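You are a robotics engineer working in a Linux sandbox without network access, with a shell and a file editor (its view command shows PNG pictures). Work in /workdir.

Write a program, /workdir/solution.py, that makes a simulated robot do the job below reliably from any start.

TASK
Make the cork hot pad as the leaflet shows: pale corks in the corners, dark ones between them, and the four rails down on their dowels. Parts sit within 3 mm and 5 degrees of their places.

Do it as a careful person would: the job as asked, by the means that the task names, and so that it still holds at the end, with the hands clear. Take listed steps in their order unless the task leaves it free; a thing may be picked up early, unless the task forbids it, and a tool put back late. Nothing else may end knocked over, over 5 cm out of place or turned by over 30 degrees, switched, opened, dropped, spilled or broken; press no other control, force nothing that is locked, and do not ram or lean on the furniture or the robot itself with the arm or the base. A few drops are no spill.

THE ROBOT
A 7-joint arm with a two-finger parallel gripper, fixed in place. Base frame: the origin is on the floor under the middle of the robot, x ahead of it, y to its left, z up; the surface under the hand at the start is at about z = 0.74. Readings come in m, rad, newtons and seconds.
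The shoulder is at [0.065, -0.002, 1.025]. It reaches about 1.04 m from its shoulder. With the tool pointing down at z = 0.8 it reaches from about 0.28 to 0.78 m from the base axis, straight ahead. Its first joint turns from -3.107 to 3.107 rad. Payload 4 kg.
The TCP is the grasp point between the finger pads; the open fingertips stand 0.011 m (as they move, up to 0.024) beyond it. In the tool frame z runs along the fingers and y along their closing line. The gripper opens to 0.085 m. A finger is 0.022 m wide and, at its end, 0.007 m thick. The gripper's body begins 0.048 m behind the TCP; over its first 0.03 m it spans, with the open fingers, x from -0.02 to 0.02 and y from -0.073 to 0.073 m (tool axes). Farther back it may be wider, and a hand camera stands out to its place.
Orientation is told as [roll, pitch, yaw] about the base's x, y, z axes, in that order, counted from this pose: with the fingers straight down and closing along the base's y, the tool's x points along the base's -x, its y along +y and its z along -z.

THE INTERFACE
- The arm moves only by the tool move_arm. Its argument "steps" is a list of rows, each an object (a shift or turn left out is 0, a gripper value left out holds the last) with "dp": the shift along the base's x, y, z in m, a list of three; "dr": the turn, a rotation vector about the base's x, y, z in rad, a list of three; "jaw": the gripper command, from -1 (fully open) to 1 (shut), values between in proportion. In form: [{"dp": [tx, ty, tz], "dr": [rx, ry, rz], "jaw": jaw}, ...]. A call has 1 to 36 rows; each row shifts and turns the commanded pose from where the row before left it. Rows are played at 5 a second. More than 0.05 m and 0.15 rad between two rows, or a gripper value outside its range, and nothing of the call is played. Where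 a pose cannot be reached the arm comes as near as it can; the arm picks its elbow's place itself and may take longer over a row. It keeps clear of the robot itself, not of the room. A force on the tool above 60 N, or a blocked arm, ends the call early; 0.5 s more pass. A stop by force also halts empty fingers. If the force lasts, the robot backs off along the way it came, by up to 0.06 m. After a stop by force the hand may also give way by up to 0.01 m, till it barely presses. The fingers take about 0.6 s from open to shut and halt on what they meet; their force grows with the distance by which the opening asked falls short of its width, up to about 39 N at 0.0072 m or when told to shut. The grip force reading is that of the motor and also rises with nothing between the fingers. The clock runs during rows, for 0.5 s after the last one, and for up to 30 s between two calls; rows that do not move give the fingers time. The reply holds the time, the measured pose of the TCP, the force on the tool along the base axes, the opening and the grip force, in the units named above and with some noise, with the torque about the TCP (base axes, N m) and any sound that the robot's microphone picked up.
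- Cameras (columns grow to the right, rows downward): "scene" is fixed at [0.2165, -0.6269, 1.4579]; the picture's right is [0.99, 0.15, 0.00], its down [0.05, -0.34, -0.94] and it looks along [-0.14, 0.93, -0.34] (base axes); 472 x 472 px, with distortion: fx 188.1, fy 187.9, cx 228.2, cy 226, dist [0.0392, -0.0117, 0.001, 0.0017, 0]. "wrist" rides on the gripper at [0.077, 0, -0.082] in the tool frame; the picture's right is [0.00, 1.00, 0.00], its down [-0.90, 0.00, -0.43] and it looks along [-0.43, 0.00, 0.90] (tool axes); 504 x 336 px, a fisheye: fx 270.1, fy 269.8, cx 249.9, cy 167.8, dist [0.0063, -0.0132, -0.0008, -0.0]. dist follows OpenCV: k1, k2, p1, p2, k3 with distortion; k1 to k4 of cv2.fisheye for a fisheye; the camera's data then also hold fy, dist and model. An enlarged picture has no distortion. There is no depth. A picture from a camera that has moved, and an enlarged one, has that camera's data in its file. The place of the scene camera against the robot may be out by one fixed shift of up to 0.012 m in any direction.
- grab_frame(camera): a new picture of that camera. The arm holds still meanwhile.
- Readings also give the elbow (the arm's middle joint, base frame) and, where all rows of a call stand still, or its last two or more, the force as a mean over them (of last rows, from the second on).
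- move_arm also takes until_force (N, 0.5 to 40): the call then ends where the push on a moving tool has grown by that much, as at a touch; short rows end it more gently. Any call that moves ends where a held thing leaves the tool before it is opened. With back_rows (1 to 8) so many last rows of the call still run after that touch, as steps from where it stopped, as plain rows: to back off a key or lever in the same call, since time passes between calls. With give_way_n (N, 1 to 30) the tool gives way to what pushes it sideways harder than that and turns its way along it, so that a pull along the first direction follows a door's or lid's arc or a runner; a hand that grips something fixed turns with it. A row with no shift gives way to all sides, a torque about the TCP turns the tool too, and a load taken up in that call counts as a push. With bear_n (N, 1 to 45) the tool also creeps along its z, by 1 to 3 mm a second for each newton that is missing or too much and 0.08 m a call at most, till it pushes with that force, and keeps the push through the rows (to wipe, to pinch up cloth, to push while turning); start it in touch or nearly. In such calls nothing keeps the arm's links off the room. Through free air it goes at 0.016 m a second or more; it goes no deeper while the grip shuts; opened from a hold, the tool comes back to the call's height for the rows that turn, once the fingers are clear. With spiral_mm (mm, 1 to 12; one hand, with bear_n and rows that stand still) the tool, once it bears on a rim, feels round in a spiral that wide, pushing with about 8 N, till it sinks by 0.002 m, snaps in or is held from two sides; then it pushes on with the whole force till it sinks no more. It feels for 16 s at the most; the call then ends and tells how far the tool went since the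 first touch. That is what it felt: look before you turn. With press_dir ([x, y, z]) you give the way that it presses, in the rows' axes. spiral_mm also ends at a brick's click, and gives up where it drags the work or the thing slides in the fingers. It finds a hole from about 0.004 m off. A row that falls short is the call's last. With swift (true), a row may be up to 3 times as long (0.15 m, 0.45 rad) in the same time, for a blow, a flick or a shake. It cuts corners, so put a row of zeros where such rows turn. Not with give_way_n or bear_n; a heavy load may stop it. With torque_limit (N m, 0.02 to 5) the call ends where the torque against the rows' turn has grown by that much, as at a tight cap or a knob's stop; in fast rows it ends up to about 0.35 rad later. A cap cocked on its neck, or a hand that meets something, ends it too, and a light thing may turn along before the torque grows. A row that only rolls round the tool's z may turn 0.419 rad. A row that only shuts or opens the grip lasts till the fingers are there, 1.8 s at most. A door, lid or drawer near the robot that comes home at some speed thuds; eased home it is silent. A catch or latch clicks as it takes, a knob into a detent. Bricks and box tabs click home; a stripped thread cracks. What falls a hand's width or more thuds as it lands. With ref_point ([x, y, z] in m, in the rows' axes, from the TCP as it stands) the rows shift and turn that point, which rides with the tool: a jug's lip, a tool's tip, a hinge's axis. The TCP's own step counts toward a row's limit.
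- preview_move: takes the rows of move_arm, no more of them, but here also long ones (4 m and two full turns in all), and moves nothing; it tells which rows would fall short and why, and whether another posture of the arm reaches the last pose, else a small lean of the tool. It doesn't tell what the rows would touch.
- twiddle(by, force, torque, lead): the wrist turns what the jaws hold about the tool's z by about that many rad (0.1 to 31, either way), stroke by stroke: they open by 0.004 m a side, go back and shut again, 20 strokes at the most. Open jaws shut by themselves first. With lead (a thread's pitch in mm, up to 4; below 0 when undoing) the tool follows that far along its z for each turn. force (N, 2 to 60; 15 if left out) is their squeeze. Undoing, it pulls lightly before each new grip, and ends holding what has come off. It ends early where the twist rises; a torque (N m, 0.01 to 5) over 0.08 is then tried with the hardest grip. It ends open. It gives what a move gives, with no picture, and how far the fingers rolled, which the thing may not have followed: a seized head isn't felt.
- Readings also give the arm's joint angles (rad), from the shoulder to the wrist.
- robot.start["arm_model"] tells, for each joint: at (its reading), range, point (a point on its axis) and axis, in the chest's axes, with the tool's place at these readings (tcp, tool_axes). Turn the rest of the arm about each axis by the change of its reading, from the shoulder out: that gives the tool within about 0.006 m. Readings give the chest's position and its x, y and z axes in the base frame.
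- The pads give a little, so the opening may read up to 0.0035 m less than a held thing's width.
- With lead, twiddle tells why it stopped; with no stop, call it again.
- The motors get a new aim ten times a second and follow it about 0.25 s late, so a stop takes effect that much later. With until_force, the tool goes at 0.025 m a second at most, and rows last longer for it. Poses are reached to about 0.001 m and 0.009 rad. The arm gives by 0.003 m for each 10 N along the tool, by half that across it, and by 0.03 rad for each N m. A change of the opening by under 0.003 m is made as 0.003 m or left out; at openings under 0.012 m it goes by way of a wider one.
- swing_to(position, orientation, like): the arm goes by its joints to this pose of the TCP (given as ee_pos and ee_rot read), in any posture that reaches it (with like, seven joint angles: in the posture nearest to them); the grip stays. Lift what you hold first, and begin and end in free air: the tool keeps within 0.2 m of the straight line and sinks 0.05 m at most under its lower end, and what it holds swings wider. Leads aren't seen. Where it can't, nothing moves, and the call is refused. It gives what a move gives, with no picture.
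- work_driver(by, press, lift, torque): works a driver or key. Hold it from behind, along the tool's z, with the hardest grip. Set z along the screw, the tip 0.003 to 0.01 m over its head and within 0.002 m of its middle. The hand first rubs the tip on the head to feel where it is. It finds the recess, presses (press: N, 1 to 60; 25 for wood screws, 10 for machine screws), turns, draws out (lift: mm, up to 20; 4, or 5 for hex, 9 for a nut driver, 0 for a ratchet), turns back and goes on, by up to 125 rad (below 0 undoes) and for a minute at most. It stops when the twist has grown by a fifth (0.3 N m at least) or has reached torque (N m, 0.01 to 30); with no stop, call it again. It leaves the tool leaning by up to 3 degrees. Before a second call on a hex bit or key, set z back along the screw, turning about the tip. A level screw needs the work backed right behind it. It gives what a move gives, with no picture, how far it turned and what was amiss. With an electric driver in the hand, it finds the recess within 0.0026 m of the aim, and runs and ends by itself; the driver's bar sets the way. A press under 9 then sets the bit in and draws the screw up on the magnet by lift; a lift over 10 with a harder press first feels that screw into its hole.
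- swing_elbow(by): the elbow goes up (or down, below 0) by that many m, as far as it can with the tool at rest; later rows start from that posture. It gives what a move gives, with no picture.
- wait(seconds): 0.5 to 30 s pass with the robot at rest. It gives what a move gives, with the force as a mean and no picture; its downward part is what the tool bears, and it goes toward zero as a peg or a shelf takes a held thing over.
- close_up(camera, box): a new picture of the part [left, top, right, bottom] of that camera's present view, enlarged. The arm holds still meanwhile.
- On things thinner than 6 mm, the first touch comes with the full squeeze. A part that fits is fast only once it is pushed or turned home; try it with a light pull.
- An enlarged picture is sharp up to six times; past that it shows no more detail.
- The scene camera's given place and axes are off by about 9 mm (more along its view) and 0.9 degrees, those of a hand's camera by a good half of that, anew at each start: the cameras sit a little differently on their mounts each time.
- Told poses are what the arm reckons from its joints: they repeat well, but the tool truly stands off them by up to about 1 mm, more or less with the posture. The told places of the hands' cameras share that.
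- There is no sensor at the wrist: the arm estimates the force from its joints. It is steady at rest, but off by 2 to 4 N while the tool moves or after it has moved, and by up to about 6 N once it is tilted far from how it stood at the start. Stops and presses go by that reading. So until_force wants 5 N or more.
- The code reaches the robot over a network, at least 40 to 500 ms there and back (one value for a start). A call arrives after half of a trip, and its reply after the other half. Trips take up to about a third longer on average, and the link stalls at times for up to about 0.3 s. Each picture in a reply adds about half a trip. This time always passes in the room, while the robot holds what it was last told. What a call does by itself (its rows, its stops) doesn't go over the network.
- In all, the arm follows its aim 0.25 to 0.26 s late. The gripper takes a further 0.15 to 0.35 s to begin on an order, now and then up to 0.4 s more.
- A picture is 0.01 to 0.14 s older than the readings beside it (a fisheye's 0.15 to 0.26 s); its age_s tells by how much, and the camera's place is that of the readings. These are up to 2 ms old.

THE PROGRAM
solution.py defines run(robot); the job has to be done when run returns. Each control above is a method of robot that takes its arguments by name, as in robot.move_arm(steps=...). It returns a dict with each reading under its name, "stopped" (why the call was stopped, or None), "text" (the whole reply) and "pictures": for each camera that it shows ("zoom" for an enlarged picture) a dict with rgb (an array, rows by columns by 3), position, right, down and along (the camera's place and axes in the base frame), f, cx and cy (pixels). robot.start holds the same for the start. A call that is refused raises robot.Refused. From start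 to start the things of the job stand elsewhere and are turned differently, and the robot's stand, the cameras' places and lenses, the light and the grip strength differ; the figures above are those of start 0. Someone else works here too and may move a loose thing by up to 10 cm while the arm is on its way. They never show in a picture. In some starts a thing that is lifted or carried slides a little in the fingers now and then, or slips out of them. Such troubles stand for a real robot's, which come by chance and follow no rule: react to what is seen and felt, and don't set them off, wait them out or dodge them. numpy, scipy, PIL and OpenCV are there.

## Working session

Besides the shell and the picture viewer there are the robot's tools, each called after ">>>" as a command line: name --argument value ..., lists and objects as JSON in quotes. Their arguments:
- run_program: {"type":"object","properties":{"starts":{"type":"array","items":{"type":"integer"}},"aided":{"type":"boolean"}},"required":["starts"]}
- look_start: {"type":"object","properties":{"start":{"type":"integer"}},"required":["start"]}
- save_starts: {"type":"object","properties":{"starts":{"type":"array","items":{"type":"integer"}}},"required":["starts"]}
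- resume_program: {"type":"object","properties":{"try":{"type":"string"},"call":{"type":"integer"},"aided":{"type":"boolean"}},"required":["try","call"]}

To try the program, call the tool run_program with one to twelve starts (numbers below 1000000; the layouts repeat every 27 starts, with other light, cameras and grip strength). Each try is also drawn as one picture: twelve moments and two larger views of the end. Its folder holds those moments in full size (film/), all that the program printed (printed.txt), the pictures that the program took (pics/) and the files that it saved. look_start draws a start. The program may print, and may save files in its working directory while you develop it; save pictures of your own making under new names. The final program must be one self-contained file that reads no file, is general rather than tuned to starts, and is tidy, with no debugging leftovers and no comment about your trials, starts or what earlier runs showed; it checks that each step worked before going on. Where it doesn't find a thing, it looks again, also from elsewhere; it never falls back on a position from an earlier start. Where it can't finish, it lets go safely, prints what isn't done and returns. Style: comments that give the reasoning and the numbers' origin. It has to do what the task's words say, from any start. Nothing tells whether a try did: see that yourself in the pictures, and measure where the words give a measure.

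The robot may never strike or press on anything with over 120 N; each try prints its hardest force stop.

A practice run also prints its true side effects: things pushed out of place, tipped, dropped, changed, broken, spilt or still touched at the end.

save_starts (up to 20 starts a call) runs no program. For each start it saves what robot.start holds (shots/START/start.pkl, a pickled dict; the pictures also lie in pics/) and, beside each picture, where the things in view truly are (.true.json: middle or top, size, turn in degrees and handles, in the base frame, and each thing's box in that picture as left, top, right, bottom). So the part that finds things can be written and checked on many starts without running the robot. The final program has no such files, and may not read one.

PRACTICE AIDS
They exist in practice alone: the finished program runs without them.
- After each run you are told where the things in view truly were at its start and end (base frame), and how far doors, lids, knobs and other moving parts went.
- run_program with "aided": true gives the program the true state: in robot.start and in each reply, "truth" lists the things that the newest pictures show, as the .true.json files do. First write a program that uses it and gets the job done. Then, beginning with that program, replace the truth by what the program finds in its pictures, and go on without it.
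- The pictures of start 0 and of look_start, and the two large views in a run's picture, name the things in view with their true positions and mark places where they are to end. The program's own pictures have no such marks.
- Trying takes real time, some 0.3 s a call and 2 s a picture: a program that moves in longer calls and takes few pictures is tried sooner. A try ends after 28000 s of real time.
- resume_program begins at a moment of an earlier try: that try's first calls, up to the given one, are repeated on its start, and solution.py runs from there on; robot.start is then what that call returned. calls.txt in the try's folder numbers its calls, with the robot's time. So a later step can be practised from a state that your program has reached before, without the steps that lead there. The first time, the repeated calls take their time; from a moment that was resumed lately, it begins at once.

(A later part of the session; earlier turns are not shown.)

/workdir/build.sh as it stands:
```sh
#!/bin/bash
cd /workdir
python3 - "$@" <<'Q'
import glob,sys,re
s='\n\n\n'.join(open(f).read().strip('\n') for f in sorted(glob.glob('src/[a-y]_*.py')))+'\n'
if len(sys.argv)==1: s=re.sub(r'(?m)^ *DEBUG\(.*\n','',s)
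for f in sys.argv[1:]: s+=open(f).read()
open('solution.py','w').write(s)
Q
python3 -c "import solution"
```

View /workdir/v/m.png

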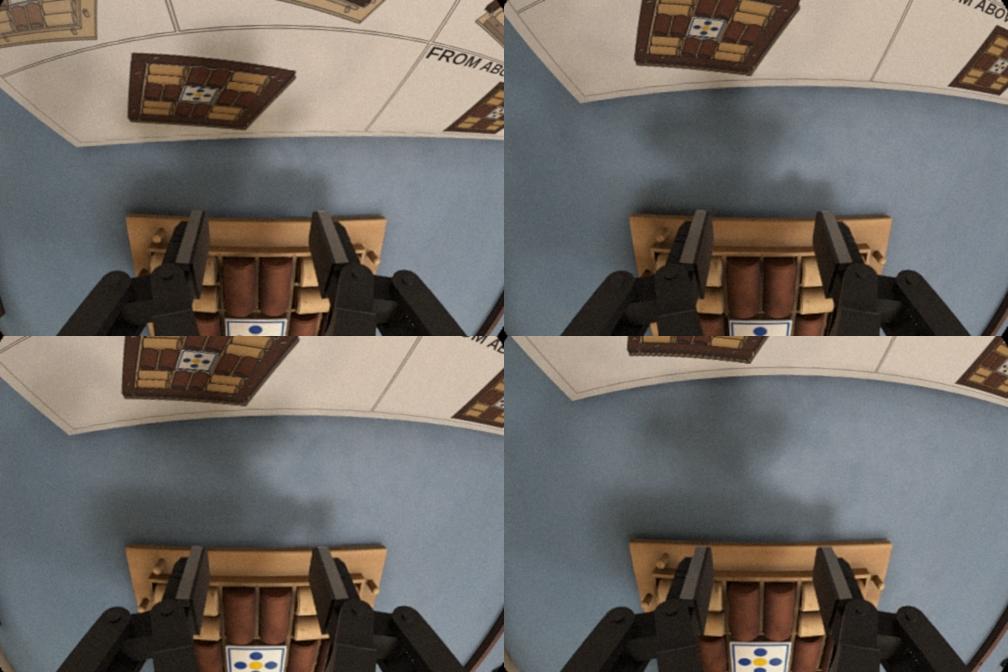

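```bash
cd /workdir && ./build.sh && cmp solution.py final_b.py && awk 'length>116' solution.py; python3 unused.py; grep -nE "DEBUG|pickle|open\(|truth|/workdir|trial|start [0-9]" solution.py; python3 -c "import ast;ast.parse(open('solution.py').read())"; wc -l solution.py; cat src/c_view.py src/d_fit.py
```

```text
'k")\n    finally:\n        job.withdraw()\n'
240:        """The fingers may start 0.75 s late and need up to 0.6 s; the reply comes 0.5 s after."""
1814 solution.py
# -------------------------------------------------------------------------------------- shapes

def box_corners(half_x, half_y, low, high):
    return np.array([[x, y, z] for x in (-half_x, half_x) for y in (-half_y, half_y) for z in (low, high)])


def circle(radius, centre=(0.0, 0.0, 0.0), count=20):
    """Corners of a level circle, anticlockwise from above."""
    return np.array([heading(a) for a in np.arange(count) * 2 * np.pi / count]) * radius + centre


def square(half, height):
    """Corners of a level square about the z axis, anticlockwise from above."""
    return circle(half * np.sqrt(2), UP * height, 4) @ about_z(np.pi / 4)


def level_grid(xs, ys):
    """Points on the plane z = 0, with a row for each y."""
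    return np.stack(np.meshgrid(xs, ys, [0.0]), -1)[:, :, 0]


def box_distance(points, half):
    """Distance from a box about the origin, in as many dimensions as half has; below 0 inside."""
    excess = np.abs(points) - half
    return np.linalg.norm(np.maximum(excess, 0), axis=-1) + np.minimum(excess.max(-1), 0)


@dataclass(frozen=True, eq=False)
class Shape:
    """A convex body about its middle, long along x."""
    half: np.ndarray
    corners: np.ndarray
    is_round: bool = False

    @staticmethod
    def block(length, width, height, bevel=0.0):
        half = np.array([length, width, height]) / 2
        return Shape(half, np.vstack([box_corners(x, y, -z, z) for x, y, z in half - bevel * (1 - np.eye(3))]))

    def half_height(self, y):
        """Half its thickness at so far aside from its middle line."""
        return np.sqrt(self.half[2] ** 2 - self.is_round * y ** 2)

    def distance(self, points):
        if self.is_round:
            return box_distance(np.stack([points[..., 0], np.hypot(points[..., 1], points[..., 2])], -1),
                                self.half[:2])
        return box_distance(points, self.half)


CORK = Shape(np.array([CORK_LEN / 2, CORK_R, CORK_R]),
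             np.vstack([circle(CORK_R - inset, (0, 0, end * (CORK_LEN / 2 - CORK_BEVEL + inset)), 24)
                        for end in (-1, 1) for inset in (0, CORK_BEVEL)])[:, ::-1], is_round=True)
RAIL = Shape.block(RAIL_LEN, RAIL_W, RAIL_H, RAIL_BEVEL)
PLATE = Shape.block(2 * PLATE_HALF, 2 * PLATE_HALF, PLATE_TOP, PLATE_BEVEL)


@dataclass(eq=False)
class Part:
    kind: str                # "pale", "dark" or "rail"
    pose: Pose
    failures: int = 0        # how often taking or seating it has gone wrong
    astray: bool = False     # it lies on the base or against it

    @property
    def shape(self):
        return RAIL if self.kind == "rail" else CORK

    @property
    def body(self):
        return self.shape, self.pose

    def spine(self):
        """Points along its middle line."""
        return self.pose.at(np.linspace(-0.8, 0.8, 17)[:, None] * [self.shape.half[0], 0, 0])

    def misfit(self, pose):
        """How far its ends are from where they would be at pose, whichever way round."""
        ends = np.array([[1, 0, 0], [-1, 0, 0]]) * self.shape.half[0]
        return min(np.linalg.norm(self.pose.at(ends) - pose.at(way * ends), axis=1).max() for way in (1, -1))

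    def overlaps(self, other):
        """True if a fifth of the other's length lies within this one: two sightings of one part."""
        return (self.shape.distance(self.pose.local(other.spine())) < 0.002).mean() > 0.2


def pocket(cell_x, cell_y, side):
    """A seated cork. Pale ones lie along x in the corners, dark ones along y between them."""
    middle = np.array([cell_x * CELL, cell_y * CELL, PLATE_TOP + CORK_R])
    if cell_x and cell_y:
        return Part("pale", Pose.flat(middle + [0, side * CELL / 4, 0], 0.0))
    return Part("dark", Pose.flat(middle + [side * CELL / 4, 0, 0], np.pi / 2))


# In the leaflet's order: the left corners, the right ones, then left, front, back and right.
POCKETS = [pocket(x, y, side) for x, y in ((-1, 1), (-1, -1), (1, 1), (1, -1), (-1, 0), (0, -1), (0, 1), (1, 0))
           for side in (1, -1)]
# Likewise the rails: front, back, left, right.
RAIL_SEATS = [Part("rail", quarter_turn(quarters) @ Pose.flat([*RAIL_SEAT, PLATE_TOP + RAIL_H / 2], 0.0))
              for quarters in (0, 2, 3, 1)]
SEATS = POCKETS + RAIL_SEATS


def upright(half, top, at=(0.0, 0.0)):
    """A square block that stands on the table, as a (shape, pose) pair in the base's frame."""
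    return Shape.block(2 * half, 2 * half, top), Pose.flat([at[0], at[1], top / 2], 0.0)


TILE = upright(TILE_HALF, TILE_TOP)
# The base as blocks: the plate, the walled field, the tile and the eight dowels.
BASE_BLOCKS = [upright(PLATE_HALF, PLATE_TOP), upright(FIELD_HALF, WALL_TOP), TILE] + [
    upright(DOWEL_R, DOWEL_TOP, seat.pose.at([end * HOLE_OFFSET, 0, 0])) for seat in RAIL_SEATS for end in (-1, 1)]


def finger_sections(opening):
    """Four corners for each cross-section of the two fingers, from the tip back, in tool axes.
    The sizes are traced from the fingers' outline in the wrist picture."""
    inner, tip = opening / 2, tip_depth(opening)
    # Behind the tip; inner and outer face, from the pad; half width.
    sections = [(0.0, 0.0, 0.007, 0.011), (0.008, 0.0, 0.008, 0.011), (0.009, 0.0, 0.016, 0.011),
                (0.038, 0.0, 0.020, 0.011), (0.044, -0.002, 0.028, 0.02), (0.072, -0.002, 0.036, 0.02)]
    return np.array([[[(x, side * (inner + y), tip - back) for x in (-half, half) for y in (near, far)]
                      for back, near, far, half in sections] for side in (-1, 1)])


# -------------------------------------------------------------------------------------- camera

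class View:
    """A wrist picture with its geometry. camera_at is the camera's told place in the tool, and
    mount corrects that place and the told axes."""

    def __init__(self, picture, camera_at, mount, opening):
        rgb = np.asarray(picture["rgb"])
        axes = np.array([picture["right"], picture["down"], picture["along"]], float).T
        u, _, vt = np.linalg.svd(axes)
        self.told = Pose(np.array(picture["position"], float), u @ vt)
        self.camera = self.told.nudged(mount)
        # The arm may still creep after its last reply, so the tool is taken from the camera.
        self.tool = self.told @ Pose(camera_at, CAMERA_AXES).inverse()
        self.focal = np.array([picture["f"], picture.get("fy", picture["f"])], float)
        self.centre = np.array([picture["cx"], picture["cy"]], float)
        self.fisheye = np.array(picture["dist"], float) if picture.get("model") == "fisheye" else None
        self.image = cv2.GaussianBlur(rgb.astype(np.float32), (0, 0), 0.7)
        self.clear = np.pad(np.ones(np.array(rgb.shape[:2]) - 4, np.uint8), 2)
        for finger in finger_sections(opening):
            for piece in zip(finger, finger[1:]):
                self.cover(self.clear, self.tool.at(np.vstack(piece)), 0.001)
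        # The table is the bluest large surface, and every part is warmer. Red less blue, weighted
        # to give 0 on the table, shows the parts but not their shadows. Pixels darker than 40
        # grey levels are too grainy to have a say in the weight.
        colours = self.image[(self.clear > 0) & (self.image.sum(2) > 120)]
        ratio = colours[:, 0] / (colours[:, 2] + 1) if len(colours) else np.ones(1)
        self.warm = np.array([1.0, 0.0, -np.median(ratio[ratio <= 1.15 * np.percentile(ratio, 6)])])

    def project(self, points, camera=None):
        """Pixels of points (of any leading shape)."""
        v = (camera or self.camera).local(points)
        if self.fisheye is None:
            return v[..., :2] / np.maximum(v[..., 2:], 1e-3) * self.focal + self.centre
        radius = np.maximum(np.hypot(v[..., 0], v[..., 1]), 1e-9)
        angle = np.minimum(np.arctan2(radius, v[..., 2]), 1.5)
        angle = angle * np.polyval(np.r_[self.fisheye[::-1], 1.0], angle ** 2)
        return v[..., :2] * (angle / radius)[..., None] * self.focal + self.centre

    def colours(self, pixels):
        return self._sample(self.image, pixels, cv2.INTER_LINEAR)

    def is_warm(self, colours):
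        """A rail under a sheen is the least warm part, with a fifth more red than the table."""
        return colours @ self.warm > 0.13 * colours[..., 0] + 2

    def shows(self, pixels, clear=None):
        """Which pixels lie in the picture with nothing in front of them."""
        return self._sample(self.clear if clear is None else clear, pixels, cv2.INTER_NEAREST) > 0

    @staticmethod
    def _sample(image, pixels, method):
        grid = pixels.reshape(len(pixels), -1, 2).astype(np.float32)
        return cv2.remap(image, grid, None, method).reshape(pixels.shape[:-1] + image.shape[2:])

    def rim(self, corners):
        """Which corners of a convex body make its outline, anticlockwise as seen."""
        v = self.camera.local(corners)
        flat = v[:, :2] / np.maximum(v[:, 2:], 1e-3)
        return cv2.convexHull((1000 * flat).astype(np.float32), clockwise=True, returnPoints=False).ravel()

    def cover(self, mask, corners, margin):
        """Blanks a convex body, and a margin round it, in a mask of this picture's size."""
        outline = np.round(self.project(along_loop(corners[self.rim(corners)], 0.01, True)[0]))
        outline = [outline.clip(-3000, 3000).astype(np.int32)]
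        width = 2 * margin * self.focal[0] / np.linalg.norm(corners.mean(0) - self.camera.p)
        cv2.fillPoly(mask, outline, 0)
        cv2.polylines(mask, outline, True, 0, int(width) + 1)

    def without(self, bodies, margin=0.001):
        """The mask of what is clear, less these (shape, pose) pairs."""
        mask = self.clear.copy()
        for shape, pose in bodies:
            self.cover(mask, pose.at(shape.corners), margin)
        return mask


def along_loop(corners, spacing, with_corners=False):
    """Evenly spaced points round a closed polygon, and its direction at each."""
    sides = np.roll(corners, -1, 0) - corners
    starts = np.r_[0, np.cumsum(np.linalg.norm(sides, axis=1))]
    marks = np.arange(spacing / 2, starts[-1], spacing)
    if with_corners:
        marks = np.union1d(marks, starts[:-1])
    side = np.searchsorted(starts, marks, "right") - 1
    directions = unit(sides[side])
    return corners[side] + directions * (marks - starts[side])[:, None], directions
# ------------------------------------------------------------------------------ fitting by edges

LIGHT = np.full(3, 1 / 3)            # colour weights that rise with brightness
RED, BLUE = np.eye(3)[[0, 2]]
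LEVEL = [0, 1, 5]                    # what a thing lying flat may change: x, y and its yaw


def edge_loop(corners, spacing, weights):
    """Rows of point, direction and colour weights; the weighted colour is higher inside the loop."""
    points, directions = along_loop(corners, spacing)
    return np.hstack([points, directions, np.tile(weights, (len(points), 1))])


def outline(view, pose, corners, spacing, weights):
    """The edge loop that bounds a convex body in this view."""
    return edge_loop(corners[view.rim(pose.at(corners))], spacing, weights)


# Blue print is dark in the red channel, yellow print in the blue one.
DOT_EDGES = np.vstack([edge_loop(circle(BLUE_DOT_R, at, 40), 0.002, -RED)
                       for at in circle(DOT_OFFSET, UP * TILE_TOP, 4)]
                      + [edge_loop(circle(YELLOW_DOT_R, UP * TILE_TOP, 40), 0.002, -BLUE)])
BORDER_EDGES = edge_loop(square(BORDER_HALF, TILE_TOP), 0.004, RED)
HOLE_EDGES = np.vstack([edge_loop(circle(HOLE_R, (end * HOLE_OFFSET, 0, RAIL_H / 2), 40), 0.001, -LIGHT)
                        for end in (-1, 1)])
PLATE_CORNERS = PLATE.corners + UP * PLATE_TOP / 2
PLATE_FACE = square(PLATE_HALF - PLATE_BEVEL / 2, PLATE_TOP - PLATE_BEVEL / 2)


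def plate_edges(view, pose, plate=PLATE_CORNERS):
    return outline(view, pose, plate, 0.004, view.warm)


def base_edges(view, pose, plate=PLATE_CORNERS, border=BORDER_EDGES):
    return np.vstack([plate_edges(view, pose, plate), DOT_EDGES, border])


def cork_edges(view, pose):
    return outline(view, pose, CORK.corners, 0.002, view.warm)


def rail_edges(view, pose):
    """A rail's unlit sides are more dark than warm; with less weight on red, they count too."""
    return np.vstack([outline(view, pose, RAIL.corners, 0.003, view.warm * [0.7, 1, 1]), HOLE_EDGES])


def toppled_rail_edges(view, pose):
    """A rail on its side is higher than wide, and shows no holes from above."""
    corners = RAIL.corners[:, [0, 2, 1]] + UP * (RAIL_W - RAIL_H) / 2
    return outline(view, pose, corners, 0.003, view.warm * [0.7, 1, 1])


class Trace:
    """Where a model's edges really lie in a picture, searched within reach across each edge."""

    MIN_STEP = 2.0           # grey levels a pixel; the grain of the smoothed picture is below 1

    def __init__(self, view, pose, edges, reach, clear=None):
        here = view.project(pose.at(edges[:, :3]))
        ahead = unit(view.project(pose.at(edges[:, :3] + 1e-4 * edges[:, 3:6])) - here)
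        outward = ahead[:, ::-1] * [-1, 1]
        scale = view.focal[0] / np.linalg.norm(pose.at(edges[:, :3]) - view.camera.p, axis=1)
        span = np.maximum(reach * scale, 1.5)
        # 25 samples across each edge; a parabola through the steepest three gives the fraction.
        offsets = np.linspace(-1, 1, 25) * span[:, None]
        line = here[:, None] + offsets[..., None] * outward[:, None]
        before, after = view.colours(line - 0.75 * outward[:, None]), view.colours(line + 0.75 * outward[:, None])
        drop = ((before - after) * edges[:, None, 6:]).sum(-1) / 1.5
        visible = view.shows(line, clear)
        drop[~visible] = 0
        rows, best = np.arange(len(edges)), drop.argmax(1).clip(1, 23)
        left, peak, right = (drop[rows, best + k] for k in (-1, 0, 1))
        found = (visible[:, 12] & visible[rows, best - 1] & visible[rows, best + 1]
                 & (peak > self.MIN_STEP) & (peak >= np.maximum(left, right)))
        shift = offsets[rows, best] + span / 24 * (right - left) / np.maximum(2 * peak - left - right, 1e-6)
        self.view, self.visible, self.total = view, visible[:, 12].sum(), len(edges)
        self.points = edges[found, :3]
        self.pixels = (here + shift[:, None] * outward)[found]
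        self.normals = (outward / scale[:, None])[found]

    def misses(self, pose, camera=None):
        """How far each found edge point lies from the model's, in metres."""
        return ((self.view.project(pose.at(self.points), camera) - self.pixels) * self.normals).sum(1)

    def support(self, pose, within):
        """The share of the visible edge points that were found where the model has them."""
        return (np.abs(self.misses(pose)) < within).sum() / max(self.visible, 1)

    def firmness(self, pose, within, size):
        """How many edge points, in effect, hold the pose against its least resisted level move."""
        misses = self.misses(pose)
        steps = 1e-4 * np.eye(6)[LEVEL] / [[1], [1], [size]]
        slopes = np.array([self.misses(pose.nudged(step)) - misses for step in steps])[:, np.abs(misses) < within]
        return np.linalg.eigvalsh(slopes @ slopes.T)[0] / 1e-8


def fit(view, pose, edges_of, reaches, free=LEVEL, clear=None):
    """Draws a pose onto its edges, searching ever closer. Gives the pose and its last trace."""
    def stepped(values):
        step = np.zeros(6)
        step[free] = values
        return pose.nudged(step)

    for reach in reaches:
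        trace = Trace(view, pose, edges_of(view, pose), reach, clear)
        # The weak pull toward no change only settles what the picture leaves open.
        pose = stepped(least_squares(
            lambda x: np.r_[trace.misses(stepped(x)), x * np.where(np.array(free) < 3, 0.1, 0.003)] / reach,
            np.zeros(len(free)), loss="cauchy", f_scale=0.2, x_scale=0.001, max_nfev=15).x)
    return pose, trace


# ------------------------------------------------------------------------ searching by template

class Chart:
    """A picture redrawn from above on a level plane, as a mask of what is warmer than the table."""

    def __init__(self, view, height, step, clear=None, slant=1.3):
        self.step = step
        radius = slant * (view.camera.p[2] - height)
        ticks = np.arange(-radius, radius, step)
        grid = level_grid(ticks, ticks)
        self.points = grid + [*view.camera.p[:2], height]
        pixels = view.project(self.points)
        self.known = (view.shows(pixels, clear) & (np.linalg.norm(grid, axis=-1) < radius)).astype(np.float32)
        self.warm = self.known * view.is_warm(view.colours(pixels))

    def candidates(self, shape, angles, least, count):
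        """Poses at which the shape is warm within and has table round it, the best first."""
        band = 0.009         # narrow enough to fit between parts that lie close together
        size = int((np.hypot(*shape.half[:2]) + band) / self.step) + 1
        ticks = np.arange(-size, size + 1) * self.step
        grid = level_grid(ticks, ticks)
        best, best_angle = np.zeros_like(self.warm), np.zeros_like(self.warm)
        for angle in angles:
            distance = box_distance((grid @ about_z(angle))[..., :2], shape.half[:2])
            # Seen aslant a body looks larger, so the band counts more the farther out it is.
            score = (self._mean(distance < 0, 0.0) - self._mean(distance.clip(0) * (distance < band), 1.0))
            best_angle[score > best] = angle
            best = np.maximum(best, score)
        window = np.ones([2 * int(min(shape.half[1], 0.03) / self.step) + 1] * 2, np.uint8)
        peaks = np.argwhere((best > least) & (best >= cv2.dilate(best, window)))
        peaks = sorted(map(tuple, peaks), key=lambda at: -best[at])
        return [Pose.flat(self.points[at], best_angle[at]) for at in peaks[:count]]

    def _mean(self, weights, unseen):
        kernel = (weights / weights.sum()).astype(np.float32)
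        warm, known = (cv2.filter2D(layer, -1, kernel, borderType=cv2.BORDER_CONSTANT)
                       for layer in (self.warm, self.known))
        return np.where(known > 0.5, warm / np.maximum(known, 0.5), unseen)


# ----------------------------------------------------------------------------- finding the base

def search_base(view, table, clear=None):
    """The base anywhere in a picture, to a few millimetres; or None."""
    chart = Chart(view, table + PLATE_TOP / 2, 0.003, clear, slant=1.6)
    for guess in chart.candidates(PLATE, np.radians(np.arange(0, 90, 3)), 0.4, 3):
        # Its height is left free, to take up the error in the camera's place.
        pose, trace = fit(view, guess.raised(-PLATE_TOP / 2), plate_edges, (0.015, 0.01, 0.006, 0.003),
                          LEVEL + [2], clear)
        in_sight = trace.visible > 0.5 * trace.total
        if in_sight and trace.support(pose, 0.002) > 0.65 and abs(pose.p[2] - table) < 0.03:
            return pose
    return None


def fit_base(view, guess, clear):
    """The base from a guess that is within 4 mm. Gives it with its trace and its support. Where
    the plate's side is in sight, its lower edge stands out if it is lit and its upper edge if not,
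    so both are tried; in doubt, the one nearer to the guess wins (by 5 % of support a millimetre)."""
    fits = []
    for plate in (PLATE_CORNERS, PLATE_FACE):
        # A wide search would mix the tile's printed border up with the tile's own rim.
        without_border = partial(base_edges, plate=plate, border=BORDER_EDGES[:0])
        pose, _ = fit(view, guess, without_border, (0.004, 0.002), clear=clear)
        pose, trace = fit(view, pose, partial(base_edges, plate=plate), (0.0015, 0.001), clear=clear)
        fits.append((pose, trace, trace.support(pose, 0.0008)))
    return max(fits, key=lambda found: found[2] - 50 * np.linalg.norm(found[0].p - guess.p))


def calibrate(views, base):
    """The camera's mount and the base, with the table's height, that agree with all views.
    Also gives the support that each view lends them. The told mount is off by some 5 mm and
    half a degree, so each view first gets a base of its own, searched from 20 mm."""
    mount = np.zeros(6)
    poses = [fit(view, base, plate_edges, (0.02, 0.012, 0.006, 0.003), LEVEL + [2])[0] for view in views]
    for reach in (0.003, 0.003, 0.0015, 0.001, 0.001):
        traces = [Trace(view, pose, base_edges(view, pose), reach) for view, pose in zip(views, poses)]

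        def misses(x):
            pose = base.nudged(np.r_[x[6:9], 0, 0, x[9]])
            found = [trace.misses(pose, trace.view.told.nudged(x[:6])) for trace in traces]
            return np.concatenate(found + [0.02 * x[:6]]) / reach

        x = least_squares(misses, np.r_[mount, np.zeros(4)], loss="soft_l1", f_scale=0.2, x_scale=0.001).x
        mount, base = x[:6], base.nudged(np.r_[x[6:9], 0, 0, x[9]])
        poses = [base] * len(views)
        for view in views:
            view.camera = view.told.nudged(mount)
    return mount, base, [trace.support(base, 0.0007) for trace in traces]


def divider_contrast(view, base):
    """How much brighter than their sides the pockets' dividing walls look, were this the base."""
    run = np.linspace(-0.015, 0.015, 11)[:, None]
    contrast = []
    for seat in POCKETS[::2]:
        cell, pose = np.round(seat.pose.p / CELL) * CELL + UP * WALL_TOP, base @ seat.pose
        line = base.at(cell) + run * pose.R[:, 0]
        left, top, right = (view.colours(view.project(line + k * WALL * pose.R[:, 1])) @ LIGHT for k in (-1, 0, 1))
        contrast.append(np.mean((2 * top - left - right) / (top + 1)))
    return np.mean(contrast)
```

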